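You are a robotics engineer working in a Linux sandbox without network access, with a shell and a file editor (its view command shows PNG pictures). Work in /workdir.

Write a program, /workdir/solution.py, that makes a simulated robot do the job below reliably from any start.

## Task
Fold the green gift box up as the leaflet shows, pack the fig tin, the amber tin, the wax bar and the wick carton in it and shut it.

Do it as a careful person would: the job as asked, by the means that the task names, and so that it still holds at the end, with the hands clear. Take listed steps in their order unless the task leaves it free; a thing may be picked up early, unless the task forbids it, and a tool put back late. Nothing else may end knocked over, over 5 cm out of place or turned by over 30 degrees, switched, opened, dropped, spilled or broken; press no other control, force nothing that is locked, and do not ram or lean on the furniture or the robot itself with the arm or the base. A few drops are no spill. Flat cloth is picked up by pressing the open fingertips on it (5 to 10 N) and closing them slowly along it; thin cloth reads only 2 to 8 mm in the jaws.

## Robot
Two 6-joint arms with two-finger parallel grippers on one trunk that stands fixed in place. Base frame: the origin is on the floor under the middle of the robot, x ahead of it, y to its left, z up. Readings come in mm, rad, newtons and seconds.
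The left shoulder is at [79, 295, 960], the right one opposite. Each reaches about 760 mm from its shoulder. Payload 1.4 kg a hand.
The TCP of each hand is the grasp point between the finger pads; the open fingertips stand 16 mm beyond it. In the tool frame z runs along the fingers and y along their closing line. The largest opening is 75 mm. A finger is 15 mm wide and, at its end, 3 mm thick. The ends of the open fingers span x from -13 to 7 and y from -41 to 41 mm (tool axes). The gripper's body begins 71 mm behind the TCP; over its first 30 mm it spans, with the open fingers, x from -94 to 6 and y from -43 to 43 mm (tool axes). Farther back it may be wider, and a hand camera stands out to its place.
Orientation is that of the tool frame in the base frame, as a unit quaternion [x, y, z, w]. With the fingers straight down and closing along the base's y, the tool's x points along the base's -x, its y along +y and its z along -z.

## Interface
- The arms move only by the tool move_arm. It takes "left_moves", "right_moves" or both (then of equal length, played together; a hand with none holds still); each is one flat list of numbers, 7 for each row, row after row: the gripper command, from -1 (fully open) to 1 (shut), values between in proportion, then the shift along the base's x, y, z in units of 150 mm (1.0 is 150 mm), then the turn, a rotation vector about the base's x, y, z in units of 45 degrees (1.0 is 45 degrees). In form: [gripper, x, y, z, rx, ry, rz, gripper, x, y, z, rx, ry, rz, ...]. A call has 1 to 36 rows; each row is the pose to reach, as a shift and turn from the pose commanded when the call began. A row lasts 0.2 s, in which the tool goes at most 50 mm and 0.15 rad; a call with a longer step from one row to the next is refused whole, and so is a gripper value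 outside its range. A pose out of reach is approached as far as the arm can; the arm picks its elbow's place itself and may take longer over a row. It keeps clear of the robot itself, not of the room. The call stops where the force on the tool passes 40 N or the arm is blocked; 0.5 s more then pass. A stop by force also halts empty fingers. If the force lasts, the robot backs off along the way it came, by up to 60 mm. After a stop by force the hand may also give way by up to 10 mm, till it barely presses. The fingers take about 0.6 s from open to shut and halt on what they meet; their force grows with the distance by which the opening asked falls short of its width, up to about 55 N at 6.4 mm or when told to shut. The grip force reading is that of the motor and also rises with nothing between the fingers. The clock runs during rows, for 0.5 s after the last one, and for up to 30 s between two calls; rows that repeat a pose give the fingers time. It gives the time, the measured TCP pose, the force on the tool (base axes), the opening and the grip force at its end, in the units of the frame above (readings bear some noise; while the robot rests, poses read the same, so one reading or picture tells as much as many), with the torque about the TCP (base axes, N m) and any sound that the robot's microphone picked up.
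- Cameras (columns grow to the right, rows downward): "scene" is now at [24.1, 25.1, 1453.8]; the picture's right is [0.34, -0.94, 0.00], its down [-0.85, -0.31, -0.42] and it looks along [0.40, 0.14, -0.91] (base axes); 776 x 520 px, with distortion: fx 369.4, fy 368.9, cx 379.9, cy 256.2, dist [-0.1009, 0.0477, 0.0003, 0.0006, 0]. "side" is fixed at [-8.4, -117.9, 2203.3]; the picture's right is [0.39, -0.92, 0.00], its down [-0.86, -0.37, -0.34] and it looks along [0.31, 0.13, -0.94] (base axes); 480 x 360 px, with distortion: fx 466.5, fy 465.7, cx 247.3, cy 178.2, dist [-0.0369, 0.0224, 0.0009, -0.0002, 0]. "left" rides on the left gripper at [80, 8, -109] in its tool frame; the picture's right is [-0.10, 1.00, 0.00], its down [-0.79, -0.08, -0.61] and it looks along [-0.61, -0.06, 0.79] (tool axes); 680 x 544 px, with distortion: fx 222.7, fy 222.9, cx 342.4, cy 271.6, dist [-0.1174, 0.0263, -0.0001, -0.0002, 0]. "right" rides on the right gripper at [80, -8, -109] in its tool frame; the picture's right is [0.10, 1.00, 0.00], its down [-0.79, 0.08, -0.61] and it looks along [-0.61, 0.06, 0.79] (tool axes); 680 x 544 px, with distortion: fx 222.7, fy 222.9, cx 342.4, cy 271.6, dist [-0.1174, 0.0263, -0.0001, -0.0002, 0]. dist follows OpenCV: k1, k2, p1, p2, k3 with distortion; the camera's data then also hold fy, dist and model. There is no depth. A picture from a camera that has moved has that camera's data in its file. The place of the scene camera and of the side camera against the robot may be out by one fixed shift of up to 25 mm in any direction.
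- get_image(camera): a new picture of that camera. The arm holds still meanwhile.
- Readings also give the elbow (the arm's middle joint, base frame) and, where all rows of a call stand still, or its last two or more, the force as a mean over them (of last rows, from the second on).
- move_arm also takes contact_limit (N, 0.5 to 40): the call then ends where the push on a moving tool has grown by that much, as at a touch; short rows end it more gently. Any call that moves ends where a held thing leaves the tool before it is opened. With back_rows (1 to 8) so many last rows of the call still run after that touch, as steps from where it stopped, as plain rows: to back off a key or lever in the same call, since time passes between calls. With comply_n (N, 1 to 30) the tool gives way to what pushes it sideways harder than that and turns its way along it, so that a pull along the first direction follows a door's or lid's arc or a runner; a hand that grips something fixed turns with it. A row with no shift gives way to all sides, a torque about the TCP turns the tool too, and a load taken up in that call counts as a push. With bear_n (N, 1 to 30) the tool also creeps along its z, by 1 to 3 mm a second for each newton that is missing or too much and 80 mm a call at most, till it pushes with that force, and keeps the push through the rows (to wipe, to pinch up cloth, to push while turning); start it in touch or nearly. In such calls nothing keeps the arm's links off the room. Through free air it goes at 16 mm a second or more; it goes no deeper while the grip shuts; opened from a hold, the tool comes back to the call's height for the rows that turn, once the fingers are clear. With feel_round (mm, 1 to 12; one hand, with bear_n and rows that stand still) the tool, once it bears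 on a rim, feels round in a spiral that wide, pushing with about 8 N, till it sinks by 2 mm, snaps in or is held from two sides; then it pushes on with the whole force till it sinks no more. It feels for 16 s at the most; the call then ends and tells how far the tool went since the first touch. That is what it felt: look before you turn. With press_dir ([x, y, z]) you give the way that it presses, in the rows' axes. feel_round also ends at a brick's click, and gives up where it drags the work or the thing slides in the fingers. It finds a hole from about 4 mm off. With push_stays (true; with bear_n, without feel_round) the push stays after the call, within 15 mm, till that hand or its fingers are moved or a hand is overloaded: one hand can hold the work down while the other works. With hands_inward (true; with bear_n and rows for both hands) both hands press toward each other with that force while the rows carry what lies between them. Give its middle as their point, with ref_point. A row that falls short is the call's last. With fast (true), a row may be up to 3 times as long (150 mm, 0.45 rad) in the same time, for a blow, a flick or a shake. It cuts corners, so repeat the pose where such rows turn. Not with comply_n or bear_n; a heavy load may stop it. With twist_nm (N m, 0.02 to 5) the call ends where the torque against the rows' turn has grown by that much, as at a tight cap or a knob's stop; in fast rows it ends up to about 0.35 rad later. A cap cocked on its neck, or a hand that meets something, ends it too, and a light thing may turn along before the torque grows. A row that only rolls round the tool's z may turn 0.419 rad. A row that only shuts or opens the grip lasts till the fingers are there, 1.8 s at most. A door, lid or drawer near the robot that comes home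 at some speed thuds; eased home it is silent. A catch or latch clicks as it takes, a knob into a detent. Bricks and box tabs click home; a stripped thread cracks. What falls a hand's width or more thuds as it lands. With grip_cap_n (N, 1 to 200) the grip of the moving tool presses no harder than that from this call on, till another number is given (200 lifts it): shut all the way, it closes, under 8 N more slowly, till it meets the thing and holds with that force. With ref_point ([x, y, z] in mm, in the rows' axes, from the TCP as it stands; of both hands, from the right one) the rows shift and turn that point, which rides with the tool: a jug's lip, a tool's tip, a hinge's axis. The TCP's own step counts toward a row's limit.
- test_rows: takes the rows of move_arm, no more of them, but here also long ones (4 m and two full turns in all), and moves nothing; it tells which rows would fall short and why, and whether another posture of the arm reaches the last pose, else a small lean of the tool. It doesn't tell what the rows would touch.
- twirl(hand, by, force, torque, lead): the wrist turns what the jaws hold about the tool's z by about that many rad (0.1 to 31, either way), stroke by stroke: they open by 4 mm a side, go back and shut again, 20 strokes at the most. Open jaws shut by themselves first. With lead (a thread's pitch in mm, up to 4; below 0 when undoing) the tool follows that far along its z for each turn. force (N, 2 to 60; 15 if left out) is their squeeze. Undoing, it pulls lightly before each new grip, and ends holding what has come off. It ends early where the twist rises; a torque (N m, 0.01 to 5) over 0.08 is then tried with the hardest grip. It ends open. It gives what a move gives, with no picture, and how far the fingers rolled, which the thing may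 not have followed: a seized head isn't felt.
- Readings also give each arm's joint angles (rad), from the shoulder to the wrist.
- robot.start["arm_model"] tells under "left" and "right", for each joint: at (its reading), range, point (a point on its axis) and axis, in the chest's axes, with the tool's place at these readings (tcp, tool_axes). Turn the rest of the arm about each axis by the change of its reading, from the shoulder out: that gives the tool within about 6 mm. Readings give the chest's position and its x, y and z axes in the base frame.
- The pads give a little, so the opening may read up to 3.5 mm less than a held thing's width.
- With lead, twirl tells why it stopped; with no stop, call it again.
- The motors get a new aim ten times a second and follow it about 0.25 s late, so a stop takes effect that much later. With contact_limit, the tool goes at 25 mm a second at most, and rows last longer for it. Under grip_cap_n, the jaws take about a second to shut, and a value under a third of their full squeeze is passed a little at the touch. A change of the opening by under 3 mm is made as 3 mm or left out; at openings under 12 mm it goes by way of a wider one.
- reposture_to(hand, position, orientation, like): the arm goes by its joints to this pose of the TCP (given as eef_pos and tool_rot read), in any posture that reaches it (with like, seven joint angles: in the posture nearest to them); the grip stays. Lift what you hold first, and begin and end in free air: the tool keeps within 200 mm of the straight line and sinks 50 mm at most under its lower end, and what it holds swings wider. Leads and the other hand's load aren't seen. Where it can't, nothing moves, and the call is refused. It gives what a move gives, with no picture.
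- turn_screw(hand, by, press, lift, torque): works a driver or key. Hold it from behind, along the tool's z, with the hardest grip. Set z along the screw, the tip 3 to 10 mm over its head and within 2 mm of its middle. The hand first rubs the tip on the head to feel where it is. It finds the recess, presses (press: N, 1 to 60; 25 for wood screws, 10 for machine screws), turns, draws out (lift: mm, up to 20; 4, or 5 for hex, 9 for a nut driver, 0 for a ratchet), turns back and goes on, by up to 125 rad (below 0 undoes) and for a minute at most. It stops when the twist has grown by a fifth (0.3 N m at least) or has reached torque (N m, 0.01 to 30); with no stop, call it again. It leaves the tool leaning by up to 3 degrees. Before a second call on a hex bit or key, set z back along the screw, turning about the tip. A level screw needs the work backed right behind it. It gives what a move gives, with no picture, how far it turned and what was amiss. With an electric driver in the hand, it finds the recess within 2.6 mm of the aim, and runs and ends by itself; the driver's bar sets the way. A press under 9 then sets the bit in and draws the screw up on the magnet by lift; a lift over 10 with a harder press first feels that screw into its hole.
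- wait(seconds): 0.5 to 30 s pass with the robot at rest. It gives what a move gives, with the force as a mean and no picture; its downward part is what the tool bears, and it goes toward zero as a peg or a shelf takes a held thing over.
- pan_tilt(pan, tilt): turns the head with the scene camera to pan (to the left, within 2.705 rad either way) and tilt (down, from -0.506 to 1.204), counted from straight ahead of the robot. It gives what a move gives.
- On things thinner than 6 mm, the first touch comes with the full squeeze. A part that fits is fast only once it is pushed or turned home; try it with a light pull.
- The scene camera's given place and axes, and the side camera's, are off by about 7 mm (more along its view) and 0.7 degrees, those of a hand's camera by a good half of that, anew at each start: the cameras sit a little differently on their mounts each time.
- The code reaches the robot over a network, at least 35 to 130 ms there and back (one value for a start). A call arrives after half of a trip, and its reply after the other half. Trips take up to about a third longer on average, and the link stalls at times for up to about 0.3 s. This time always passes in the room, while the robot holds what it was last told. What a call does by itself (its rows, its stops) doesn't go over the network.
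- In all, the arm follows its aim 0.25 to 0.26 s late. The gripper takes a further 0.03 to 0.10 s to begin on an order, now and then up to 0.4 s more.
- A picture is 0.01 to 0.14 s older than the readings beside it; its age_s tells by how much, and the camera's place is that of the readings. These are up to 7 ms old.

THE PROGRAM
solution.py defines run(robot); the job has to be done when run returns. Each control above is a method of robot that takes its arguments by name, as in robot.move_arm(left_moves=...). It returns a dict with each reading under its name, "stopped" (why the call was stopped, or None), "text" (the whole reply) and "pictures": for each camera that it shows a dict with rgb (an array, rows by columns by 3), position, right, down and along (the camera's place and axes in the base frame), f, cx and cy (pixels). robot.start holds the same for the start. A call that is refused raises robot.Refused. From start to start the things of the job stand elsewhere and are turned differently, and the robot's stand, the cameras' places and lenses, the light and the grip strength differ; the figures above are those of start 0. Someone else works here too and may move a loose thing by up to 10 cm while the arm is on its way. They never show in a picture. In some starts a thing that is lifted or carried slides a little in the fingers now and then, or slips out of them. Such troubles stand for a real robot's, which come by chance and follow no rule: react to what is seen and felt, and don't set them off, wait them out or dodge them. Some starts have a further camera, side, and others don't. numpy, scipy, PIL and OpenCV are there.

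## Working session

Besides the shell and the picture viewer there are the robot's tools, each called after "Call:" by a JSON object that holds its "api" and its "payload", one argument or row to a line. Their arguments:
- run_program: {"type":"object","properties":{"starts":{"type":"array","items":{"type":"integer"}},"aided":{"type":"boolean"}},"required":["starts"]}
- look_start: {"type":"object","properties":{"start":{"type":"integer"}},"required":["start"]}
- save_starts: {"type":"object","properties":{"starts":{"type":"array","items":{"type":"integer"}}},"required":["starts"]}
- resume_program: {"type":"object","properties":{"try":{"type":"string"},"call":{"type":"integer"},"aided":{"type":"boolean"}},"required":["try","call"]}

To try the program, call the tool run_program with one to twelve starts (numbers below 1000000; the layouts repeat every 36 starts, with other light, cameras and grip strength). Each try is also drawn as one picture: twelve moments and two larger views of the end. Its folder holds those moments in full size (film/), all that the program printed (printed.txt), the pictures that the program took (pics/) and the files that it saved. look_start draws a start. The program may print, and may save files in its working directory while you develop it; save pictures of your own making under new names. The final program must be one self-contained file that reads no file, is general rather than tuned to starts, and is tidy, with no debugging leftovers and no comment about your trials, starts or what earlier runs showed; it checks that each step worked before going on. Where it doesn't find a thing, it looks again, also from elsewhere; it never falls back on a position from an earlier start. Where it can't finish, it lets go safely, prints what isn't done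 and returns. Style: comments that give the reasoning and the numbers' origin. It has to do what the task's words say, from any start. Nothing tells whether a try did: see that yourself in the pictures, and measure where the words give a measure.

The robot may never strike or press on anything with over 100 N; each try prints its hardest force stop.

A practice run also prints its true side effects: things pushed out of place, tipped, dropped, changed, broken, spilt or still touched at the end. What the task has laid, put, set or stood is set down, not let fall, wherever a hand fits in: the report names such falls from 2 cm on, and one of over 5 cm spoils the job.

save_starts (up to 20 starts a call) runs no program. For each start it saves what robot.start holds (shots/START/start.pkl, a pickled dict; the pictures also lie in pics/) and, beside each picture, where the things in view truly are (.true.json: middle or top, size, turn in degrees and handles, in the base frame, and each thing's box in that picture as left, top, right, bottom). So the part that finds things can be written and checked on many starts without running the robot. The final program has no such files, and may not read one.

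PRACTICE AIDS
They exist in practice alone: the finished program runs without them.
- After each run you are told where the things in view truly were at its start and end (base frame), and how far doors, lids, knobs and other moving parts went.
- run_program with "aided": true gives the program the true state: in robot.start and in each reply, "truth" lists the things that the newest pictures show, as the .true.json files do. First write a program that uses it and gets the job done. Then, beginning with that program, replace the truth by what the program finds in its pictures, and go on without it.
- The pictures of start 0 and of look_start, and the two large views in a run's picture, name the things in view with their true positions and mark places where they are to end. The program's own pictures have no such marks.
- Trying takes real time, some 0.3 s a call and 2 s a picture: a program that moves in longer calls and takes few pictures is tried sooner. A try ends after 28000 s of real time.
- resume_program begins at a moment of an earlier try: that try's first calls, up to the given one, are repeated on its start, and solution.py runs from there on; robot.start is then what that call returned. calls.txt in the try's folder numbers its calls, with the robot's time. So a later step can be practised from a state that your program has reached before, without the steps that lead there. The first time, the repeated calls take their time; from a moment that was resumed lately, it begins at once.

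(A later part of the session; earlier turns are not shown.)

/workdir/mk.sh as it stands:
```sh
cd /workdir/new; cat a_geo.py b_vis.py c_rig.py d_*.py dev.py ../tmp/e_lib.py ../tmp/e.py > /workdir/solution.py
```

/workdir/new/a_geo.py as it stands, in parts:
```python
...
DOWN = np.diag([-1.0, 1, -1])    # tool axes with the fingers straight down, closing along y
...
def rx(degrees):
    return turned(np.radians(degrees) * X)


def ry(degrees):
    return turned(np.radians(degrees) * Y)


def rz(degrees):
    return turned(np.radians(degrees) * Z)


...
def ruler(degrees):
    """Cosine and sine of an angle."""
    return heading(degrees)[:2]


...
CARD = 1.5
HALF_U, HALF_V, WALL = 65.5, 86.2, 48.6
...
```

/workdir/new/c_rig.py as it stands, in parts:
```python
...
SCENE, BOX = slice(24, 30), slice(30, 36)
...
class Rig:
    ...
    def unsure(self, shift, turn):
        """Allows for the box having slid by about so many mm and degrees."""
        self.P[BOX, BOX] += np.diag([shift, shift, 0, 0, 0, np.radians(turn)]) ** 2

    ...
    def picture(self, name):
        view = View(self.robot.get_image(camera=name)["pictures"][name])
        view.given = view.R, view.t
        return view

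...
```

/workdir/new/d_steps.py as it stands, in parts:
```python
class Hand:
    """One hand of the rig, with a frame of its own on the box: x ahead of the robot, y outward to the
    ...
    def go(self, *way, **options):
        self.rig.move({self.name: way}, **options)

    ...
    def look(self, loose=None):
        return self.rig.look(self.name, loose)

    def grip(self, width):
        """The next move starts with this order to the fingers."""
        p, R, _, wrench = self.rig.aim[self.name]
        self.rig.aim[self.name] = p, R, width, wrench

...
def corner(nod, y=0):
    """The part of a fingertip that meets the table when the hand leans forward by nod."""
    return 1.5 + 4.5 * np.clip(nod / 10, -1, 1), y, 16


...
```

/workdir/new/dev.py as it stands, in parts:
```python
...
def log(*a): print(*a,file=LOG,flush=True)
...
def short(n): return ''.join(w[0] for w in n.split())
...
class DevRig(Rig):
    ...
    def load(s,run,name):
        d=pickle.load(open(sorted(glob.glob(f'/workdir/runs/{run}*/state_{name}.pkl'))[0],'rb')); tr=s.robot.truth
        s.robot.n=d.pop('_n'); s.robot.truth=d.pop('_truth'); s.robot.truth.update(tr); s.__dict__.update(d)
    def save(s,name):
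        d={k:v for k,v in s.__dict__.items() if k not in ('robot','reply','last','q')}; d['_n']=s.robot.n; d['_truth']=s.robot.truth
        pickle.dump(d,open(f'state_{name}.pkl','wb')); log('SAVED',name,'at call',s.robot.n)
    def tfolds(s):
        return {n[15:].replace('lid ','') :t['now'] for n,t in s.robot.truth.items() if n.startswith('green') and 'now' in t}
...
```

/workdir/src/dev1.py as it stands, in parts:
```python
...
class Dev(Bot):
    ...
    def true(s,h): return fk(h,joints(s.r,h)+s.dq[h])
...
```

```bash
cd /workdir; cat new/dev.py tmp/e_lib.py tmp/e.py; echo ------; cat tmp/e_front.py; echo -----; cat tmp/e_lock.py
```

```text
import pickle, glob
LOG=open('log.txt','w')
def log(*a): print(*a,file=LOG,flush=True)
np.set_printoptions(linewidth=200,formatter={'float':lambda x:'%.0f'%x})
def f1(v,n=1): return '['+' '.join('%.*f'%(n,x) for x in v)+']'
def short(n): return ''.join(w[0] for w in n.split())
LONG={short(n):n for n in FOLDS}; LONG.update(lf='flap',llw='left wing',rlw='right wing')
def draw(view,folds,sc=1):
    im=cv2.resize(np.clip(view.rgb*min(2.2,150/np.percentile(view.rgb,75)),0,255).astype(np.uint8),None,fx=sc,fy=sc,interpolation=cv2.INTER_CUBIC)
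    for n,(Rn,tn) in frames(folds).items():
        poly=PANELS[n][3]; pts=np.vstack([np.linspace(a,b,8) for a,b in zip(poly,np.roll(poly,-1,0))])
        uv=np.clip((view.project(np.c_[pts,0*pts[:,0]]@Rn.T+tn)+.5)*sc-.5,-5000,5000)
        cv2.polylines(im,[(uv*16).astype(np.int32)],True,(255,0,255),1,cv2.LINE_AA,4)
    return im
class Tap:
    def __init__(s,robot): s.r=robot; s.start=robot.start; s.Refused=robot.Refused; s.truth={}; s.n=0; s.take(robot.start)
    def take(s,r):
        t=r.get('truth') or []
        for t in t.get('things',[]) if isinstance(t,dict) else t: s.truth[t['name']]=t
    def __getattr__(s,k):
        def f(**kw):
            r=getattr(s.r,k)(**kw); s.n+=1; s.take(r)
            for l in r.get('text','').split('\n'):
                if re.search('click|sound|heard|thud|crack',l): log('    SOUND',s.n,l[:150],[k for k in r if 'sound' in k or 'hear' in k])
            if r.get('stopped'): log('    STOP',s.n,r['stopped'][11:70])
            return r
        return f
class DevRig(Rig):
    quiet=False; cheat=False
    def load(s,run,name):
        d=pickle.load(open(sorted(glob.glob(f'/workdir/runs/{run}*/state_{name}.pkl'))[0],'rb')); tr=s.robot.truth
        s.robot.n=d.pop('_n'); s.robot.truth=d.pop('_truth'); s.robot.truth.update(tr); s.__dict__.update(d)
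    def save(s,name):
        d={k:v for k,v in s.__dict__.items() if k not in ('robot','reply','last','q')}; d['_n']=s.robot.n; d['_truth']=s.robot.truth
        pickle.dump(d,open(f'state_{name}.pkl','wb')); log('SAVED',name,'at call',s.robot.n)
    def tfolds(s):
        return {n[15:].replace('lid ','') :t['now'] for n,t in s.robot.truth.items() if n.startswith('green') and 'now' in t}
    def angles(s):
        now={short(n):a for n,a in s.tfolds().items()}; old=s.__dict__.setdefault('told',{}); b=s.robot.truth.get('green gift box')
        out=['%s=%.0f'%(n,a) for n,a in sorted(now.items()) if abs(a-old.get(n,0))>1.4]; old.update({n:a for n,a in now.items() if abs(a-old.get(n,0))>1.4})
        if b:
            c=np.r_[b['centre'],wrap(b['yaw']+90),b['tilt']]
            if np.abs(c-old.get('box',0)).max()>1.1: out.append('BOX'+str(c)); old['box']=c
        return ' '.join(out)
    def tbox(s):
        b=s.robot.truth.get('green gift box')
        if not b: return ''
        B,o=s.box(); return 'box %s %.1f off %s %.1f%s'%(o[:2],np.degrees(s.x[35]),f1(o+.75*Z-b['centre']),wrap(np.degrees(s.x[35])-b['yaw']-90),' tilt %s'%b['tilt'] if b['tilt'] else '')
    def look(s,name,loose=None,view=None):
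        if s.cheat: s.folds.update(s.tfolds())
        p0=s.where(name) if name in HANDS else 0
        fit=Rig.look(s,name,loose,view); v,f=s.last
        pickle.dump((name,v.R,v.t,s.folds,s.tfolds(),s.q,s.x,s.robot.truth.get('green gift box')),open('look_%03d.pkl'%s.robot.n,'wb'))
        tf=s.tfolds()
        log('   look',s.robot.n,name,'FAILED' if fit is None else '','%d/%d'%(f[5].sum(),len(f[5])) if f else '','moved '+f1(s.where(name)-p0) if name in HANDS else '',s.tbox(),
            ' '.join('%s=%.0f~%.0f(%.0f)'%(short(n),f[2][n],f[3][n],tf.get(n,np.nan)) for n in loose or ()) if f else '')
        return fit
    def move(s,ways,note='',pt=TIP,**kw):
        B,o=s.box(); rows=s.sample(ways,kw.get('step',30),kw.get('turn',.11))
        for h in rows:
            m=min(leeway(h,*r[:2]) for r in rows[h])
            if m<0.04: log('LIMIT',h,round(m,2))
        try: Rig.move(s,ways,**kw)
        finally:
            r=s.reply
            extra=[l[:170].replace('hand out of reach, approached as far as the arm can','SHORT') for l in r['text'].split('\n') if not l.startswith(('t:','left_','right_','chest','head','left joints','right joints'))]
            for h in rows:
                p,R=rows[h][-1][:2]
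                if not s.quiet or extra or note: log(s.robot.n,note,h[0],(p+R@pt-o)@B,'is',s.where(h,pt),'F',s.force(h),'w%.1f g%.0f'%(s.opening(h),r[h+'_grip_force']),extra or '',s.angles())
def start(robot,state=None):
    r=DevRig(Tap(robot))
    if state: r.load(*state)
    return r
def best_over(r,h,x,y,yaws,tilt):
    def sc(yaw):
        p,R=over(r,x,y,7,yaw,None,tilt)[:2]; return min(leeway(h,p,R)/.4,room(p,R)/30)
    return max(yaws,key=sc)
def tpark(r,h,*a):
    for k in range(3):
        try: return tpark1(r,h,*a)
        except Blocked: Hand(r,h).grip(60); Hand(r,h).go(*Hand(r,h).rise(),grip_cap_n=200); r.picture(h)
def tpark1(r,h,name,x,y,tilt=20,yaw2=None):
    t=r.robot.truth[name]; H=Hand(r,h); c=np.array(t['centre'][:2])-[14,0]; w=t['size'][1]
    yaw=best_over(r,h,*c,range(-120,121,15) if 'tin' in name else [t['yaw'],t['yaw']+180],tilt)
    if yaw2 is None: yaw2=best_over(r,h,x,y,range(-90,91,15),tilt)
    o=lambda x,y,z,yaw,w=None:over(r,x,y,z,yaw,w,tilt)
    H.go(*H.rise(),o(*c,60,yaw,min(75,w+24))); H.go(o(*c,7,yaw),step=15); H.grip(0); H.go(o(*c,7,yaw),rest=5,grip_cap_n=12,note='grip')
    H.go(o(*c,70,yaw),o(x,y,70,yaw2)); H.go(o(x,y,6,yaw2),step=10); H.grip(w+20); H.go(o(x,y,6,yaw2),o(x,y,6,yaw2),o(x,y,70,yaw2),grip_cap_n=200)
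def ray(a): return rx(a)@Y
def slide(rig,h,x,y,yaw):
    start=rig.x[BOX][[0,1,5]]; way=[]
    for f in np.linspace(0,1,5)[1:]:
        rig.x[BOX][[0,1,5]]=start+f*(np.array([x,y,np.radians(yaw)])-start); way.append(h.at((0,-3,22),rx(0)))
    h.go(*way,step=15,turn=.08,rest=3); rig.unsure(3,2)
LID_FOLDS={'left wing':((82.1,78,0),-90,44,22),'right wing':((-82.1,78,0),90,-25,22),'flap':((-10,123.2,0),0,20,20)}
def crease(rig,name,r0=40):
    hand=Hand(rig,'right',90,(0,HALF_U)); place,turn,nod,nod2=LID_FOLDS[name]
    def at(up,p,roll,width,finger=0,push=0,nod=nod):
        wall=up*rig.folds['back wall']; L=rx(wall+up*rig.folds['lid']); C=L@rz(turn)
        return hand.at(CARD/2*Z+WALL*ray(wall)+L@place+C@p,C@rx(roll-90)@ry(-nod),width,corner(nod,finger),down(push))
    def pinch(up,s): return at(up,15*ray(s),s,0)
    def squeeze(y,z,push=8):
        return at(0,(0,-62,0),90+np.degrees(np.arctan2(z,y+62)),np.hypot(y+62,z),-np.hypot(y+62,z)/2,push,nod2)
    loose={'back wall':4,'lid':3,name:3}
    hand.go(at(1,(0,55,10),r0,50)); hand.look(loose)
    hand.go(at(1,(0,15,0),r0,50),step=20); hand.grip(0); hand.go(pinch(1,r0),rest=3)
    hand.go(pinch(.7,55),pinch(.3,72),pinch(.03,90),step=15,rest=2)
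    hand.go(at(0,(0,-2,19),90,62,31,nod=nod2),step=8,turn=.08,rest=3); hand.go(squeeze(-2,15,0),squeeze(-2,15,10),step=6,rest=2)
    hand.go(squeeze(-12,13,10),squeeze(-22,9),step=5,rest=2); rig.picture('right')
    hand.go(squeeze(-29,0),squeeze(-29,0,14),step=5,rest=4)
    hand.go(at(0,(0,-24,25),90,33,16.5,nod=nod2),at(.3,(0,0,40),90,33,16.5,nod=nod2),at(.7,(0,15,65),90,33,16.5,nod=nod2),step=15); hand.look({'back wall':8,'lid':3,name:8})
def run(robot):
    r=start(robot,('052','back')); r.cheat=True; r.quiet=False; r.folds.update({'back wall':32,'lid':0})
    h=Hand(r,'left',90,(0,HALF_U)); R=Hand(r,'right',90,(0,HALF_U))
    for name,yaw in (('left wing',-122),('right wing',-48),('flap',-85)):
        R.go((np.array([400,-240,930.]),rx(15)@ry(-15)@DOWN,None,np.zeros(6)))
        slide(r,h,370,25,yaw); r.look('scene',{'back wall':4,'lid':3})
        crease(r,name); r.save(short(name))
        if r.tfolds().get(name,90)<80: break
    r.picture('scene'); log(r.tfolds())
------
def ray(a): return rx(a)@Y
def front(rig):
    hand,holder=Hand(rig,'left',90,(-60,HALF_U)),Hand(rig,'right')
    R=rx(-38); face=(1.5,-4.5,6); length=100.3
    def arc(angle, radius, point, normal=0, radial=0):
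        return hand.at(radius*ray(angle), R, 0, point, rx(angle) @ (0, -radial, normal))
    def grasp(depth,angle,width=None,pitch=0,push=0):
        p=rx(angle)@(0,WALL-depth,0)+(25-240,HALF_V,0)
        return holder.at(ry(pitch)@p+(240,0,0),ry(pitch)@rx(angle-90)@rz(180)@ry(-35),width,push=down(push))
    def at(phi,tilt,gap,d=28,force=4):
        p=CARD/2*Z+WALL*ray(91)+5.9*ray(90+min(phi,90))+d*ray(90+phi)+2*ray(phi)
        width=(gap-p[1])/ruler(tilt)[0]
        return hand.at(p,rx(-tilt),width,(1.5,-width/2,16),-force*ray(phi))
    a=rig.folds['right side']
    holder.go(*holder.rise(),grasp(-35,a,40)); holder.look(); holder.go(grasp(28,a),step=15); holder.grip(0); holder.go(grasp(28,a),rest=3)
    holder.go(grasp(28,94))
    hand.go(*hand.rise(), hand.at((0, length + 15, 75), R, 0), hand.at((0, length + 15, 25), R))
    hand.go(hand.at((0, length + 11, 7), R), step=15)
    hand.look()
    holder.go(grasp(28,94,pitch=6),step=10); rig.picture('left')
    hand.go(hand.at((0, length-12, 4), R), step=8)
    rig.move({'right':[grasp(28,94),grasp(28,94,push=12)],'left':[arc(22,92,face),arc(26,90,face,2,2)]},step=8)
    hand.go(*(arc(a, r, face, 2, 2) for a,r in ((30,75),(30,49))), step=8)
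    hand.go(*(arc(a, 49, face, 4, 2) for a in (40,48,56)), step=8)
    hand.go(*(arc(a, 38, (1.5,-3,16), 4) for a in (65,75,85,91)), step=8,rest=3); hand.rig.picture('left'); rig.save('up')
    hand.go(hand.at((0,4,60),rx(-45),0),at(0,45,25),at(20,45,22),at(40,45,18),step=10)
    hand.go(at(60,45,15),at(80,42,12),step=10); hand.rig.picture('left')
    hand.go(at(95,40,9),at(110,36,5),step=10); hand.rig.picture('left')
    hand.go(at(125,32,3),at(140,24,2),step=10); hand.rig.picture('left')
    hand.go(at(155,14,2,force=0),at(168,6,2,force=0),step=10); hand.rig.picture('left')
    hand.grip(0); hand.go(hand.at((0,-3,16),rx(-3),0),rest=4,grip_cap_n=25); hand.rig.picture('left')
    hand.grip(40); hand.go(hand.at((0,-3,16),rx(-3)),rest=3,grip_cap_n=200); hand.go(*hand.rise(90)); hand.rig.picture('left')
    hand.park(); holder.go(grasp(28,90)); holder.grip(40); holder.go(grasp(28,90),grasp(28,90),grasp(-35,90),step=15); holder.park()
-----
def ray(a): return rx(a)@Y
def front(rig):
    hand,holder=Hand(rig,'left',90,(-60,HALF_U)),Hand(rig,'right')
    R=rx(-38); face=(1.5,-4.5,6); length=100.3
    def arc(angle, radius, point, normal=0, radial=0):
        return hand.at(radius*ray(angle), R, 0, point, rx(angle) @ (0, -radial, normal))
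    def grasp(depth,angle,width=None,pitch=0,push=0):
        p=rx(angle)@(0,WALL-depth,0)+(25-240,HALF_V,0)
        return holder.at(ry(pitch)@p+(240,0,0),ry(pitch)@rx(angle-90)@rz(180)@ry(-35),width,push=down(push))
    def at(phi,tilt,gap,d=28,force=4):
        p=CARD/2*Z+WALL*ray(91)+5.9*ray(90+min(phi,90))+d*ray(90+phi)+2*ray(phi)
        width=(gap-p[1])/ruler(tilt)[0]
        return hand.at(p,rx(-tilt),width,(1.5,-width/2,16),-force*ray(phi))
    def tell():
        t=rig.tfolds(); a,b,c=t['front wall'],t['wall top'],t['inner wall']; R,o=frames(t)['inner wall']
        log('      ',a,b,c,'tab',f1(R@(-169,0,0)+o))
    hand.go(at(152,8,2,38,0),step=10); tell()
    hand.go(hand.at((0,-9,4),rx(0),22),rest=3); tell()
    hand.go(hand.at((0,-6,4),rx(0),15),rest=3); tell()
    hand.go(hand.at((0,-3,4),rx(0),8.5),rest=5); tell()
    hand.go(hand.at((0,-3,10),rx(2),4),rest=3); tell()
    hand.go(hand.at((0,-3,10),rx(2),8.5),rest=4); tell()
    y=hand.where()[1]; log('wall at',y)
    hand.go(hand.at((0,y,12),rx(0),12),rest=3); tell()
    hand.go(hand.at((0,y,12),rx(0),30),hand.at((0,y,70),rx(0),30),hand.at((80,y,70),rz(20),10),hand.at((115,y,70),rz(60),0)); tell(); rig.save('caught')
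    hand.look()
    hand.go(hand.at((115,-4,50),rz(60),0),step=8,rest=3); tell()
    for f in (8,16,24,30):
        hand.go(hand.at((115,-4,50),rz(60),0,push=down(f)),rest=3); tell()
    hand.go(hand.at((115,-4,50),rz(60)),hand.at((115,-4,90),rz(60))); tell(); rig.picture('left')
    hand.park(); holder.go(grasp(28,90)); holder.grip(40); holder.go(grasp(28,90),grasp(28,90),grasp(-35,90),step=15); holder.park()
def run(robot):
    r=start(robot,('043','half')); r.cheat=True; r.quiet=False
    front(r); r.unsure(3,2); r.look('scene'); r.save('front'); log(r.tfolds())
```

```bash
cd /workdir; for r in 026 032 033 034 050 052; do echo "=== $r"; f=$(ls -d runs/${r}*)/solution.py; n=$(grep -n "def tpark" $f | cut -d: -f1); if [ -z "$n" ]; then n=$(grep -n "^def start" $f | cut -d: -f1); fi; tail -n +$n $f | awk 'f||/^def (begin|run|clamp|back|front|lock|sides|ears)/{f=1;print}'; done; cat tmp/m.py
```

```text
=== 026
def begin(r):
    for h in HANDS:
        v=View(r.robot.start['pictures'][h]); p,R=r.reading(h); r.mount[h]=fit_mount(v,R.T@v.R,(v.t-p)@R)[:2]
    b=r.robot.truth['green gift box']; r.x[BOX]=[*b['centre'][:2],0,0,0,np.radians(b['yaw']+90)]
    r.unsure(15,2); r.P[32,32]=9
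    for h in HANDS: r.jump(h,r.at((0,SIDE[h]*230,150),np.eye(3)))
    for h in HANDS:
        H=Hand(r,h)
        for p,R in [((0,100,130),lean(0,0)),((-100,80,60),lean(-70,25,-100)),((60,100,70),lean(-90,30,30)),((-20,40,50),lean(90,15))]:
            H.go(H.at(p,R),step=35); r.look(h)
        H.park()
    r.look('scene')
def run(robot):
    r=start(robot); r.quiet=True; r.cheat=True; L,R=Hand(r,'left'),Hand(r,'right')
    begin(r); r.save('begin'); r.quiet=False
    pry(R); R.park(); pry(L); r.unsure(2,1)
    hold(L,0,5); sweep_side(R); R.park(); L.park(); r.unsure(2,1)
    hold(R,0,5); sweep_side(L); L.park(); r.save('sides')
    hold(R,45,35,rx(-12)); sweep_ear(L,-1); L.park(); hold(R,-20,40,rx(-12)); sweep_ear(L,1); L.park(); R.park(); r.unsure(2,1); r.look('scene')
    hold(L,45,35,rx(-12)); sweep_ear(R,-1); R.park(); hold(L,-20,40,rx(-12)); sweep_ear(R,1); R.park(); L.park(); r.unsure(2,1)
    r.look('scene',{n:8 for n in FOLDS if 'side' in n or 'ear' in n}); r.save('ears')
=== 032
def run(robot):
    r=start(robot,('026','begin')); r.cheat=True; L,R=Hand(r,'left'),Hand(r,'right'); r.quiet=True
    r.picture('scene')
    tpark(r,'left','wick carton',280,450); tpark(r,'left','wax bar',330,380); tpark(r,'right','amber tin',630,-250,30); tpark(r,'right','fig tin',570,-310,25)
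    L.park(); R.park(); r.save('parked'); r.quiet=False
    drag(R,(0,0),np.eye(3),385,0,-30); R.look(); drag(R,(0,0),rz(30),385,0,0); R.look(); R.park(); r.look('scene'); r.save('w0'); r.quiet=True
    for h in HANDS:
        H,O=Hand(r,h,0,(0,HALF_V)),Hand(r,OTHER[h])
        pry(H,48.9); H.park(); r.unsure(2,1); hold(O,0,15); sweep(H,h+' side',48.9,160); H.park(); O.park(); r.unsure(2,1); log(r.angles())
    r.save('sides')
    for h in HANDS:
        H,O=Hand(r,h),Hand(r,OTHER[h])
        hold(O,92,10,15,10); sweep_ear(H,-1); H.park(); hold(O,-85,10,15); sweep_ear(H,1); H.park(); O.park(); r.unsure(2,1); r.look('scene'); log(r.angles())
    r.save('ears'); r.quiet=False
    for h in HANDS:
        H,O=Hand(r,h,0,(188,82.1)),Hand(r,OTHER[h])
        pry(H,40.6,35); H.park(); r.unsure(2,1); hold(O,175,15,20,25); sweep(H,h+' wing',40.6,176,20); H.park(); O.park(); r.unsure(2,1); log(r.angles())
    r.look('scene'); r.save('wings')
=== 033
def run(robot):
    r=start(robot,('032','sides')); r.cheat=True; L,R=Hand(r,'left'),Hand(r,'right'); r.quiet=True
    r.picture('scene')
    tpark(r,'left','wick carton',270,450,10); L.park(); r.look('scene')
    haul(r,385,0,0); r.look('scene')
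    for h in HANDS:
        H,O=Hand(r,h),Hand(r,OTHER[h])
        hold(O,92,10,15,10); sweep_ear(H,-1); H.park(); hold(O,-85,10,15); sweep_ear(H,1); H.park(); O.park(); r.unsure(2,1); r.look('scene'); log(r.angles())
    r.save('ears'); r.quiet=False
    for h in HANDS:
        H,O=Hand(r,h,0,(188,82.1)),Hand(r,OTHER[h])
        pry(H,40.6,35); H.park(); r.unsure(2,1); hold(O,175,15,20,25); sweep(H,h+' wing',40.6,176,20); H.park(); O.park(); r.unsure(2,1); log(r.angles())
    r.look('scene'); r.save('wings'); r.quiet=True
    haul(r,385,30,-90); r.look('scene'); r.save('w1')
=== 034
def front_up(hand):
    R=rx(-38); face=(1.5,-4.5,6); length=100.3
    def arc(angle, radius, point, normal=0, radial=0):
        return hand.at(radius*ray(angle), R, 0, point, rx(angle) @ (0, -radial, normal))
    hand.go(*hand.rise(), hand.at((0, length + 15, 75), R, 0), hand.at((0, length + 15, 25), R))
    hand.go(hand.at((0, length + 11, 7), R), step=15)
    hand.look({'inner wall': 8})
    hand.go(hand.at((0, length + 7, 1), R), hand.at((0, length-8, 1), R), hand.at((0, length-8, 1), R, push=(0, -3, 0)), step=5)
    hand.go(*(arc(a, r, face, 2, 2) for a,r in ((10,98),(18,96),(26,92))), step=8)
    hand.go(*(arc(a, r, face, 2, 2) for a,r in ((30,75),(30,49))), step=8); hand.rig.picture('left')
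    hand.go(*(arc(a, 49, face, 4, 2) for a in (40,48,56)), step=8)
    hand.go(*(arc(a, 38, (1.5,-3,16), 4) for a in (65,75,85,91)), step=8,rest=3); hand.rig.picture('left')
def roll_over(hand):
    def at(phi,tilt,width=None,d=25):
        p=CARD/2*Z+WALL*Z+5.9*ray(90+phi/2)+d*ray(90+phi)+2*ray(phi)
        if width is None: width=(1-p[1])/ruler(tilt)[0]
        return hand.at(p,rx(-tilt),width,(1.5,-width/2,16),-3*ray(phi))
    hand.go(hand.at((0,3,60),rx(-45),0),at(0,50,0,18),at(20,50,8,20),at(40,50,24,22),step=10); hand.rig.picture('left')
    hand.go(at(60,50),at(75,47),at(90,42),step=10); hand.rig.picture('left')
    hand.go(at(105,38,None,28),at(120,33,None,30),at(135,26,None,30),step=10); hand.rig.picture('left')
    hand.go(at(150,16,None,30),at(165,5,None,30),step=10)
    hand.grip(0); hand.go(hand.at((0,-3,16),rx(0),0),rest=4,grip_cap_n=25); hand.rig.picture('left')
    hand.grip(40); hand.go(hand.at((0,-3,16),rx(0)),rest=3,grip_cap_n=200); hand.go(*hand.rise(90)); hand.rig.picture('left')
def run(robot):
    r=start(robot,('033','ears')); r.cheat=True; r.quiet=True
    haul(r,385,30,-90); r.look('scene'); r.save('w1'); r.quiet=False
    L,R=Hand(r,'left',90,(0,HALF_U)),Hand(r,'right',90)
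    pry(L,100.3); r.unsure(2,1); hold(R,0,25); r.save('pried'); front_up(L); r.save('up'); roll_over(L); L.park(); R.park(); r.look('scene'); r.save('front')
=== 050
def front(rig):
    hand,holder=Hand(rig,'left',90,(-60,HALF_U)),Hand(rig,'right')
    R=rx(-38); face=(1.5,-4.5,6); length=100.3
    def arc(angle, radius, point, normal=0, radial=0):
        return hand.at(radius*ray(angle), R, 0, point, rx(angle) @ (0, -radial, normal))
    def grasp(depth,angle,width=None,pitch=0,push=0):
        p=rx(angle)@(0,WALL-depth,0)+(25-240,HALF_V,0)
        return holder.at(ry(pitch)@p+(240,0,0),ry(pitch)@rx(angle-90)@rz(180)@ry(-35),width,push=down(push))
    def at(phi,tilt,gap,d=28,force=4):
        p=CARD/2*Z+WALL*ray(91)+5.9*ray(90+min(phi,90))+d*ray(90+phi)+2*ray(phi)
        width=(gap-p[1])/ruler(tilt)[0]
        return hand.at(p,rx(-tilt),width,(1.5,-width/2,16),-force*ray(phi))
    def tell():
        t=rig.tfolds(); a,b,c=t['front wall'],t['wall top'],t['inner wall']; R,o=frames(t)['inner wall']
        log('      ',a,b,c,'tab',f1(R@(-169,0,0)+o))
    hand.go(at(152,8,2,38,0),step=10); tell()
    hand.go(hand.at((0,-9,4),rx(0),22),rest=3); tell()
    hand.go(hand.at((0,-6,4),rx(0),15),rest=3); tell()
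    hand.go(hand.at((0,-3,4),rx(0),8.5),rest=5); tell()
    hand.go(hand.at((0,-3,10),rx(2),4),rest=3); tell()
    hand.go(hand.at((0,-3,10),rx(2),8.5),rest=4); tell()
    y=hand.where()[1]; log('wall at',y)
    hand.go(hand.at((0,y,12),rx(0),12),rest=3); tell()
    hand.go(hand.at((0,y,12),rx(0),30),hand.at((0,y,70),rx(0),30),hand.at((80,y,70),rz(20),10),hand.at((115,y,70),rz(60),0)); tell(); rig.save('caught')
    hand.look()
    hand.go(hand.at((115,-4,50),rz(60),0),step=8,rest=3); tell()
    for f in (8,16,24,30):
        hand.go(hand.at((115,-4,50),rz(60),0,push=down(f)),rest=3); tell()
    hand.go(hand.at((115,-4,50),rz(60)),hand.at((115,-4,90),rz(60))); tell(); rig.picture('left')
    hand.park(); holder.go(grasp(28,90)); holder.grip(40); holder.go(grasp(28,90),grasp(28,90),grasp(-35,90),step=15); holder.park()
def run(robot):
    r=start(robot,('043','half')); r.cheat=True; r.quiet=False
    front(r); r.unsure(3,2); r.look('scene'); r.save('front'); log(r.tfolds())
=== 052
def clamp(rig):
    hand=Hand(rig,'left',90,(0,HALF_U)); R=rx(0)
    hand.go(*hand.rise(),hand.at((0,-3,80),R,40)); hand.look()
    hand.go(hand.at((0,-3,22),R),step=15); hand.grip(0); hand.go(hand.at((0,-3,22),R),rest=3)
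    return hand
def back(rig,holder):
    hand=Hand(rig,'right',90,(0,HALF_U)); R=rx(-42); face=(1.5,-4.5,6); length=211.8
    def arc(angle, radius, point, normal=0, radial=0, R=R):
        return hand.at(radius*ray(angle), R, 0, point, rx(angle) @ (0, -radial, normal))
    def pitch(a,push=0): return holder.at(rx(-a)@(0,-3,22),rx(-a),push=down(push))
    hand.go(*hand.rise(), hand.at((0, length + 20, 75), R, 0), hand.at((0, length + 15, 12), R))
    hand.look()
    holder.go(pitch(8),rest=3); rig.picture('right')
    hand.go(hand.at((0, length-14, 5), R), step=8)
    holder.go(pitch(0),pitch(0,6))
    hand.go(*(arc(a,r,face) for a,r in ((8,210),(16,211),(24,212),(32,212),(40,212),(48,212))),step=15)
    hand.go(*(arc(a,r,(1.5,-3,16),1) for a,r in ((56,202),(64,202),(72,202),(80,202),(88,202),(93,202))),step=15,rest=3)
    hand.go(*(arc(a,r,TIP) for a,r in ((80,202),(70,202),(60,202),(45,205),(42,245))),step=20)
def wing(rig,end):
    hand=Hand(rig,'right',90,(0,HALF_U)); name=('right','left')[end>0]+' wing'
    def place(p): 
        bw=rig.folds['back wall']; e=bw+rig.folds['lid']
        return WALL*ray(bw)+rx(e)@(np.array(p)+(end*82.1,0,0)),rx(e)
    def pinch(s,roll,a,width=None):
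        p,L=place(ry(-end*s)@(end*20,a,0))
        return hand.at(p,L@ry(-end*roll)@rx(-90)@rz(90-90*end),width)
    def wrap_(b,h,a,behind=3,width=None):
        p,L=place((end*(b+(4.5 if end>0 else 14)),a,(h-behind)/2))
        return hand.at(p,L@rz(20*(end<0))@rx(-90),h+behind if width is None else width)
    r0=30 if end>0 else 60
    loose={'back wall':6,'lid':3,name:3}
    hand.go(pinch(0,r0,190,50)); hand.look(loose)
    hand.go(pinch(10,r0,135,50)); hand.look({'back wall':2,'lid':2})
    hand.go(pinch(10,r0,90),step=15); hand.grip(0); hand.go(pinch(r0,r0,90),rest=3)
    hand.go(*(pinch(s,s,90) for s in (65,85,105,120)),rest=3); rig.picture('right')
    hand.go(*(pinch(s,s,90) for s in (100,80,65))); hand.grip(35); hand.go(pinch(65,65,90),pinch(65,65,90),pinch(65,65,138))
    hand.go(wrap_(35,26,138,12),wrap_(30,26,135,12)); hand.look({'back wall':3,'lid':3,name:8})
    hand.go(wrap_(30,26,86,12),step=15)
    hand.go(*(wrap_(28*ruler(s)[0],28*ruler(s)[1]+1,86) for s in (65,80,95,110,125)),step=8); rig.picture('right')
    hand.go(*(wrap_(28*ruler(s)[0],28*ruler(s)[1]+1,86) for s in (140,155)),step=8)
    hand.grip(0); hand.go(wrap_(-26,3,86,2,0),rest=4); rig.picture('right')
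    hand.go(*(wrap_(28*ruler(s)[0],28*ruler(s)[1]+6,86,8) for s in (155,125,95)),wrap_(15,34,86,10),wrap_(15,34,135,10),hand.at(262*ray(50),rx(-40)),step=15)
def run(robot):
    r=start(robot,('050','front')); r.cheat=False; r.quiet=False; r.folds.update(r.tfolds())
    h=clamp(r); r.x[30]+=27; h.go(h.at((0,-3,22),rx(0)),step=10,rest=3); r.unsure(3,2); r.look('scene')
    back(r,h); r.folds['back wall']=50; r.look('right',{'back wall':6,'lid':3}); r.save('back')
    wing(r,1); r.save('wing1'); wing(r,-1); r.save('wings'); r.picture('scene'); log(r.tfolds())
import sys,cv2,numpy as np,glob
# usage: m.py run cols scale names...   (hand pictures are turned upright)
run=sorted(glob.glob(f'/workdir/runs/{sys.argv[1]}*'))[-1]; cols=int(sys.argv[2]); sc=float(sys.argv[3]); names=sys.argv[4:]
fs=sorted(glob.glob(run+'/pics/*.png'))
if names and names[0].startswith('last'): fs=fs[-int(names[0][4:]):]
elif names: fs=[f for n in names for f in fs if n in f.split('/')[-1]]
else: fs=[f for f in fs if '/000_' not in f]
ims=[]
for f in fs:
    im=cv2.imread(f)
    if 'left' in f or 'right' in f: im=im[::-1,::-1]
    elif 'scene' in f: im=im[:,48:728]
    im=np.clip(im*min(2.0,150/np.percentile(im,75)),0,255).astype(np.uint8)
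    im=cv2.resize(im,(int(680*sc),int(544*sc)),interpolation=cv2.INTER_AREA if sc<1 else cv2.INTER_CUBIC)
    cv2.putText(im,f.split('/')[-1][:-4],(4,18),0,0.6,(0,255,255),2); ims.append(im)
while len(ims)%cols: ims.append(ims[0]*0)
cv2.imwrite('/workdir/tmp/a.png',np.vstack([np.hstack(ims[i:i+cols]) for i in range(0,len(ims),cols)]))tail: cannot open '843' for reading: No such file or directory
tail: cannot open '895' for reading: No such file or directory
tail: cannot open '895' for reading: No such file or directory
tail: cannot open '916' for reading: No such file or directory
tail: cannot open '917' for reading: No such file or directory
```

View /workdir/start0/pics/000_scene.png

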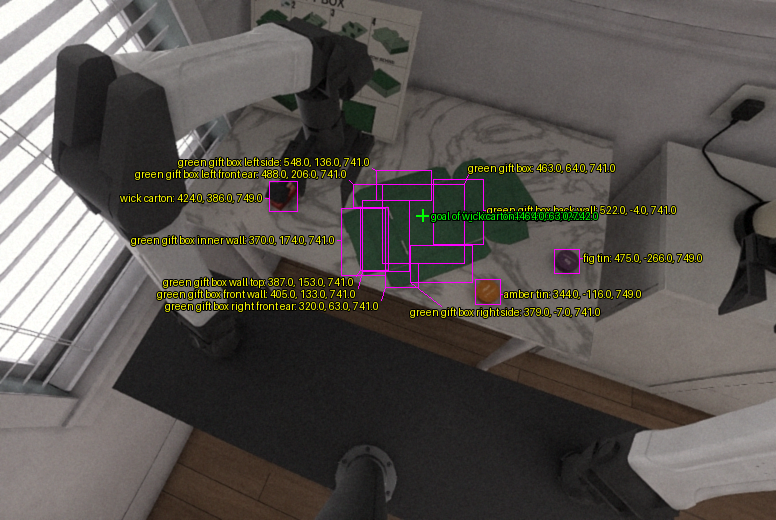

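```bash
cd /workdir; ls pics | head; ls runs | tr '\n' ' '; ls runs/058*; ./L 058 170; ls shots/13 shots/13/pics
```

```text
003_start3 004_start13 005_start13 006_start13 007_start13 008_start13 009_start13 010_start13 011_start13 012_start13 013_start13 014_start13 015_start13 016_start13 017_start13 018_start13 019_start13 020_start13 021_start13 022_start13 023_start13 024_start13 025_start13 026_start13 027_start13 028_start13 029_start13 030_start13 031_start13 032_start13 033_start13 034_start13 035_start13 036_start13 037_start13 038_start13 039_start13 040_start13 041_start13 042_start13 043_start13 044_start13 045_start13 046_start13 047_start13 048_start13 049_start13 050_start13 051_start13 052_start13 053_start13 054_start13 055_start13 056_start13 057_start13 058_start13 calls.txt
film
film.png
log.txt
look_233.pkl
look_235.pkl
look_245.pkl
pics
printed.txt
solution.py
state_lw.pkl
231  r [261 4 175] is [262 1 171] F [1 3 1] w0.0 g43  
232  l [-62 -0 22] is [-63 1 20] F [-0 -5 1] w7.0 g58  BOX[385 23 742 -122 0]
   look 233 scene  342/454  box [370 25] -122.0 off [-14.5 1.7 -2.0] 0.0 bw=33~1(32) l=-1~2(0)
234  r [164 139 77] is [163 139 76] F [2 -4 0] w50.0 g0  
   look 235 right  210/384 moved [0.3 -0.4 -0.2] box [370 25] -121.9 off [-14.6 1.6 -2.0] 0.1 bw=33~1(32) l=-1~1(0) lw=-0~1(1)
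236  r [169 99 68] is [170 102 66] F [-1 3 -0] w50.0 g0  
237  r [164 96 76] is [166 95 76] F [-0 2 -2] w1.5 g58  lw=39 BOX[384 25 742 -123 0]
238  r [189 82 21] is [189 79 22] F [1 2 7] w1.5 g58  l=-4 lw=88
239  r [188 49 21] is [190 58 19] F [3 1 1] w61.8 g1  bw=2 l=-1 lw=68 BOX[381 28 742 -124 1]
240  r [188 50 10] is [189 58 12] F [2 2 20] w61.2 g0  bw=0 lw=76
241  r [188 40 7] is [189 63 13] F [4 1 10] w41.0 g3  lw=84
243  r [188 37 2] is [189 59 3] F [3 1 19] w33.2 g0  lw=87
244  r [153 81 109] is [155 79 108] F [5 -1 -1] w33.2 g0  bw=13 lw=47 BOX[376 23 743 -124 1]
   look 245 right  177/394 moved [-6.0 5.2 -0.4] box [369 24] -122.1 off [-6.8 0.9 -3.2] 1.9 tilt 1 bw=16~1(13) l=-3~1(-1) lw=52~1(47)
SAVED lw at call 245
{'right side': 91.5, 'right front ear': 89.6, 'left side': 89.3, 'left front ear': 89.6, 'right back ear': 90.6, 'front wall': 89.5, 'left back ear': 90.3, 'wall top': 90
shots/13:
pics
start.pkl

shots/13/pics:
000_left.json
000_left.png
000_left.true.json
000_right.json
000_right.png
000_right.true.json
000_scene.json
000_scene.png
000_scene.true.json
000_side.json
000_side.png
000_side.true.json
```

```bash
cd /workdir; python3 -c "
import json
d=json.load(open('shots/13/pics/000_scene.true.json')) if __import__('os').path.exists('shots/13/pics/000_scene.true.json') else None
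print(json.dumps(d)[:3500])"; ls runs/00[1-5]*/pics | head -60
```

```text
{"time_s": 0.0, "things": [{"name": "green gift box", "centre": [398.0, -27.0, 741.0], "size": [172.0, 131.0, 2.0], "yaw": -88.0, "tilt": 0, "foot_top_z": [740.0, 742.0], "box": [353, 213, 439, 270]}, {"name": "fig tin", "centre": [269.0, -210.0, 749.0], "size": [49.0, 49.0, 19.0], "yaw": -6.0, "tilt": 0, "foot_top_z": [740.0, 759.0], "box": [475, 289, 502, 316]}, {"name": "green gift box inside", "top": [400.0, -27.0, 742.0], "size": [146.0, 96.0], "yaw": -88.0}, {"name": "amber tin", "centre": [400.0, -235.0, 749.0], "size": [49.0, 49.0, 19.0], "yaw": 120.0, "tilt": 0, "foot_top_z": [740.0, 759.0], "box": [483, 230, 509, 254]}, {"name": "wax bar", "centre": [327.0, 194.0, 749.0], "size": [70.0, 36.0, 18.0], "yaw": -88.0, "tilt": 0, "foot_top_z": [740.0, 758.0], "box": [266, 256, 304, 276]}, {"name": "wick carton", "centre": [246.0, 240.0, 749.0], "size": [88.0, 30.0, 18.0], "yaw": -96.0, "tilt": 0, "foot_top_z": [740.0, 758.0], "box": [231, 291, 280, 316]}, {"name": "green gift box right side", "centre": [403.0, -138.0, 741.0], "moves": "turns", "axis": [-1.0, -0.04, 0.0], "pivot": [402.0, -113.0, 741.0], "now": -0.0, "shut_open": [90.0, 0.0], "box": [435, 215, 462, 269]}, {"name": "green gift box right front ear", "centre": [311.0, -141.0, 741.0], "handles": [[288.0, -138.0, 741.0]], "moves": "turns", "axis": [-0.04, 1.0, 0.0], "pivot": [340.0, -141.0, 741.0], "now": -0.0, "shut_open": [90.0, 0.0], "box": [440, 268, 463, 298]}, {"name": "green gift box left side", "centre": [394.0, 83.0, 741.0], "moves": "turns", "axis": [1.0, 0.04, 0.0], "pivot": [395.0, 59.0, 741.0], "now": -0.0, "shut_open": [90.0, 0.0], "box": [330, 214, 356, 268]}, {"name": "green gift box left front ear", "centre": [302.0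, 80.0, 741.0], "handles": [[280.0, 69.0, 741.0]], "moves": "turns", "axis": [-0.04, 1.0, 0.0], "pivot": [331.0, 82.0, 741.0], "now": -0.0, "shut_open": [90.0, 0.0], "box": [329, 267, 352, 297]}, {"name": "green gift box right back ear", "centre": [492.0, -134.0, 741.0], "handles": [[512.0, -129.0, 741.0]], "moves": "turns", "axis": [0.04, -1.0, 0.0], "pivot": [465.0, -136.0, 741.0], "now": 0.0, "shut_open": [90.0, 0.0], "box": [435, 194, 457, 216]}, {"name": "green gift box front wall", "centre": [308.0, -31.0, 741.0], "moves": "turns", "axis": [-0.04, 1.0, 0.0], "pivot": [333.0, -30.0, 741.0], "now": -0.0, "shut_open": [90.0, 0.0], "box": [351, 269, 441, 293]}, {"name": "green gift box left back ear", "centre": [483.0, 87.0, 741.0], "handles": [[504.0, 78.0, 741.0]], "moves": "turns", "axis": [0.04, -1.0, 0.0], "pivot": [457.0, 86.0, 741.0], "now": 0.0, "shut_open": [90.0, 0.0], "box": [334, 193, 356, 215]}, {"name": "green gift box wall top", "centre": [281.0, -32.0, 741.0], "moves": "turns", "axis": [-0.04, 1.0, 0.0], "pivot": [284.0, -32.0, 741.0], "now": -0.0, "shut_open": [90.0, 0.0], "box": [354, 292, 439, 295]}, {"name": "green gift box inner wall", "centre": [254.0, -33.0, 741.0], "handles": [[239.0, -33.0, 741.0]], "moves": "turns", "axis": [-0.04, 1.0, 0.0], "pivot": [278.0, -32.0, 741.0], "now": -0.0, "shut_open": [90.0, 0.0], "box": [354, 295, 439, 320]}, {"name": "green gift box back wall", "centre": [488.0, -24.0, 741.0], "moves": "turns", "axis": [0.04, -1.0, 0.0], "pivot": [464.0, -25.0, 741.0], "now": -0.0, "shut_open": [90.0, 0.0], "box": [356, 194, 435, 214]}]}
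runs/003_start3/pics:
000_left.json
000_left.png
000_right.json
000_right.png
000_scene.json
000_scene.png
000_side.json
000_side.png
002_left.json
002_left.png
004_left.json
004_left.png
007_left.json
007_left.png
009_left.json
009_left.png
013_right.json
013_right.png
015_right.json
015_right.png
017_right.json
017_right.png
019_right.json
019_right.png
021_right.json
021_right.png
024_scene.json
024_scene.png

runs/004_start13/pics:
000_left.json
000_left.png
000_right.json
000_right.png
000_scene.json
000_scene.png
000_side.json
000_side.png
003_left.json
003_left.png
004_right.json
004_right.png
006_left.json
006_left.png
008_right.json
008_right.png
010_left.json
010_left.png
011_right.json
011_right.png
013_left.json
013_left.png
014_right.json
014_right.png
018_left.json
018_left.png
019_scene.json
019_scene.png
021_left.json
```

```bash
cd /workdir; python3 -c "
import cv2,numpy as np,glob
fs=sorted(glob.glob('runs/003*/pics/00[2-9]_left.png'))
ims=[cv2.imread(f)[::-1,::-1] for f in fs]
ims=[np.clip(i*min(2,170/np.percentile(i,75)),0,255).astype(np.uint8) for i in ims]
cv2.imwrite('tmp/a.png',np.vstack([np.hstack(ims[:2]),np.hstack(ims[2:4])]))
import pickle
d=pickle.load(open(glob.glob('runs/058*/state_lw.pkl')[0],'rb'))
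for n,t in d['_truth'].items():
    if 'lid' in n or 'flap' in n or 'goal' in n or 'leaf' in n: print(t)
"
```

```text
{'name': 'green gift box left lid wing', 'centre': [359.0, -173.0, 781.0], 'handles': [[362.0, -186.0, 794.0]], 'moves': 'turns', 'axis': [-0.54, -0.81, 0.21], 'pivot': [348.0, -166.0, 767.0], 'now': 47.1, 'shut_open': [90.0, 0.0]}
{'name': 'green gift box right lid wing', 'centre': [316.0, -35.0, 854.0], 'handles': [[301.0, -34.0, 866.0]], 'moves': 'turns', 'axis': [0.0, -0.08, -1.0], 'pivot': [334.0, -36.0, 852.0], 'now': 0.5, 'shut_open': [90.0, 0.0]}
{'name': 'green gift box lid', 'centre': [280.0, -120.0, 768.0], 'moves': 'turns', 'axis': [-0.83, 0.56, 0.01], 'pivot': [314.0, -70.0, 755.0], 'now': -1.2, 'shut_open': [90.0, 0.0]}
{'name': 'green gift box lid flap', 'centre': [238.0, -185.0, 742.0], 'handles': [[231.0, -195.0, 742.0]], 'moves': 'turns', 'axis': [-0.83, 0.56, 0.0], 'pivot': [249.0, -168.0, 741.0], 'now': 1.3, 'shut_open': [90.0, 0.0]}
{'name': 'box leaflet', 'centre': [670.0, 374.0, 873.0], 'size': [420.0, 193.0, 265.0], 'yaw': -90.0, 'tilt': 0, 'foot_top_z': [740.0, 1005.0]}
```

View /workdir/tmp/a.png

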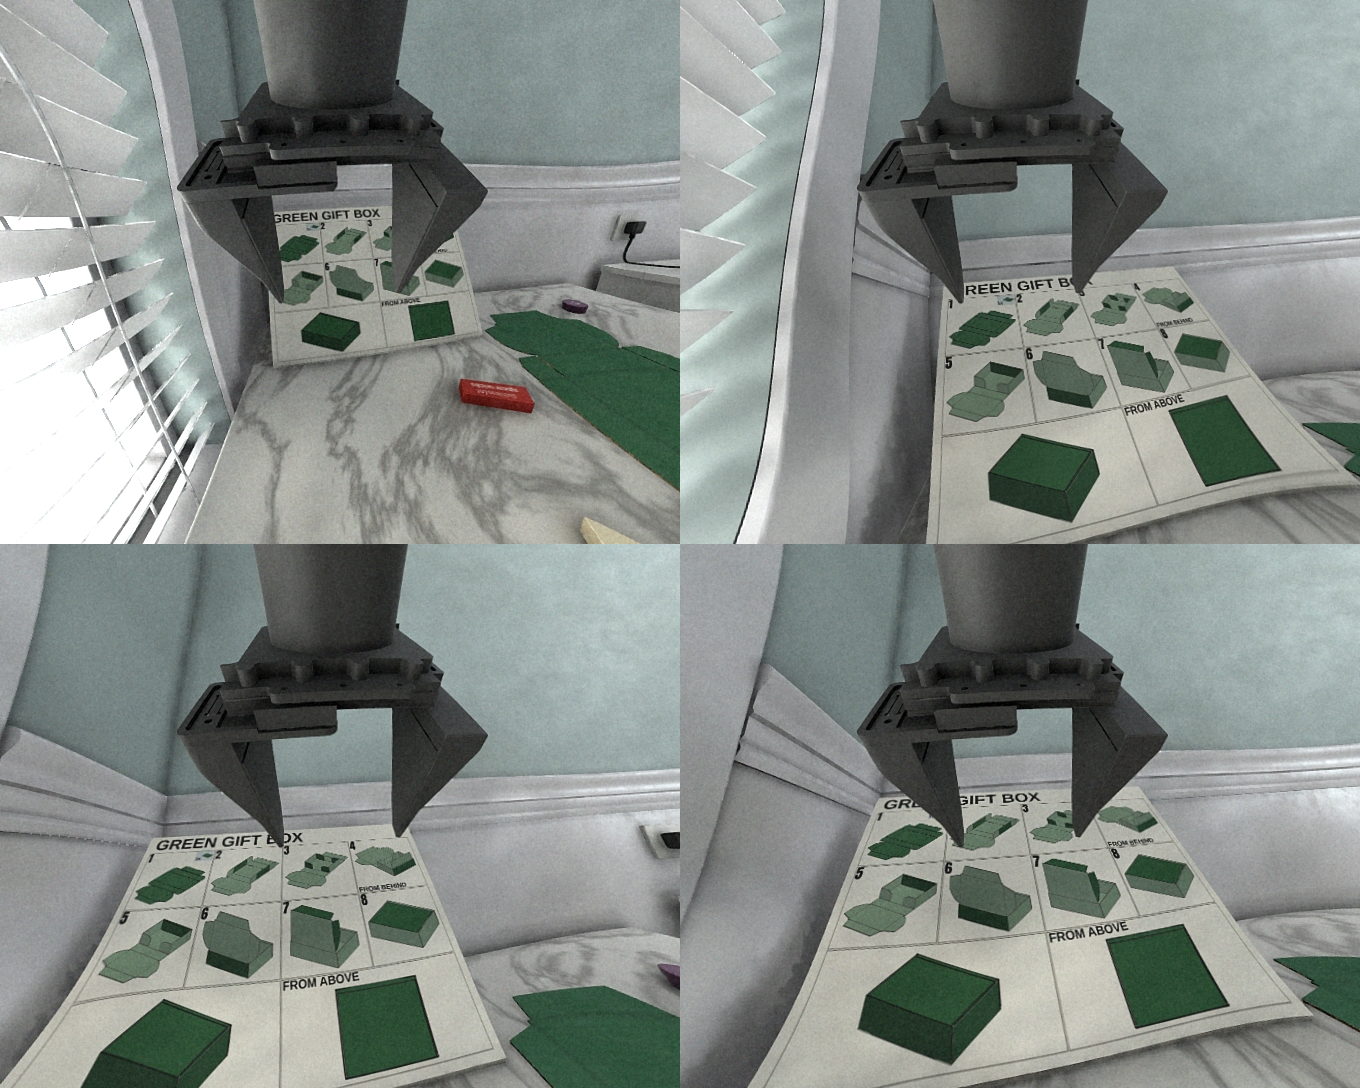

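```bash
cd /workdir; cat > tmp/e.py <<'EOF'
def ray(a): return rx(a)@Y
def slide(rig,h,x,y,yaw):
    start=rig.x[BOX][[0,1,5]]; way=[]
    for f in np.linspace(0,1,5)[1:]:
        rig.x[BOX][[0,1,5]]=start+f*(np.array([x,y,np.radians(yaw)])-start); way.append(h.at((0,-3,22),rx(0)))
    h.go(*way,step=15,turn=.08,rest=3); rig.unsure(3,2)
LID_FOLDS={'left wing':((82.1,78,0),-90,44,25),'right wing':((-82.1,78,0),90,-25,10),'flap':((-10,123.2,0),0,20,20)}
def crease(rig,name,r0=40):
    hand=Hand(rig,'right',90,(0,HALF_U)); place,turn,nod,nod2=LID_FOLDS[name]
    def at(up,p,roll,width,finger=0,push=(0,0,0),nod=nod):
        wall=up*rig.folds['back wall']; L=rx(wall+up*rig.folds['lid']); C=L@rz(turn)
        return hand.at(CARD/2*Z+WALL*ray(wall)+L@place+C@p,C@rx(roll-90)@ry(-nod),width,corner(nod,finger),C@push)
    def pinch(up,s): return at(up,18*ray(s),s,0)
    def press(s,width,force=4,up=0):
        f=np.clip((s-90)/45,0,1)
        return at(up,24*ray(s)-(0,2*force*ruler(s)[1],0),90-15*f,width,width/2,force*ray(s+90),nod+f*(nod2-nod))
    loose={'back wall':4,'lid':3,name:3}
    hand.go(at(1,(0,58,12),r0,40)); hand.look(loose)
    hand.go(at(1,(0,18,0),r0,40),step=20); hand.grip(0); hand.go(pinch(1,r0),rest=3)
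    hand.go(pinch(.7,55),pinch(.3,72),pinch(.03,90),step=15,rest=2)
    hand.go(press(95,2),press(105,14),press(115,26),step=4,turn=.08,rest=2)
    hand.go(press(130,36),press(145,36),step=5,rest=2); rig.picture('right')
    hand.go(press(160,36),press(178,36),press(180,36,12),step=5,rest=4)
    hand.go(press(150,36,0),press(120,36,0),press(95,36,0),step=8)
    hand.go(at(.3,(0,5,30),80,45,22,nod=nod2),at(.7,(0,15,70),80,45,22,nod=nod2),step=15); hand.look({'back wall':8,'lid':3,name:8})
def run(robot):
    r=start(robot,('052','back')); r.cheat=True; r.quiet=False; r.folds.update({'back wall':32,'lid':0})
    h=Hand(r,'left',90,(0,HALF_U)); R=Hand(r,'right',90,(0,HALF_U))
    for name,yaw in (('left wing',-122),('right wing',-48),('flap',-85)):
        R.go((np.array([400,-240,930.]),rx(15)@ry(-15)@DOWN,None,np.zeros(6)))
        slide(r,h,370,25,yaw); r.look('scene',{'back wall':4,'lid':3})
        crease(r,name); r.save(short(name))
        if r.tfolds().get(name,90)<80: break
    r.picture('scene'); log(r.tfolds())
EOF
sh mk.sh; ./D
```

```text
dry: moves 33 leeway 0.28 room 41
```

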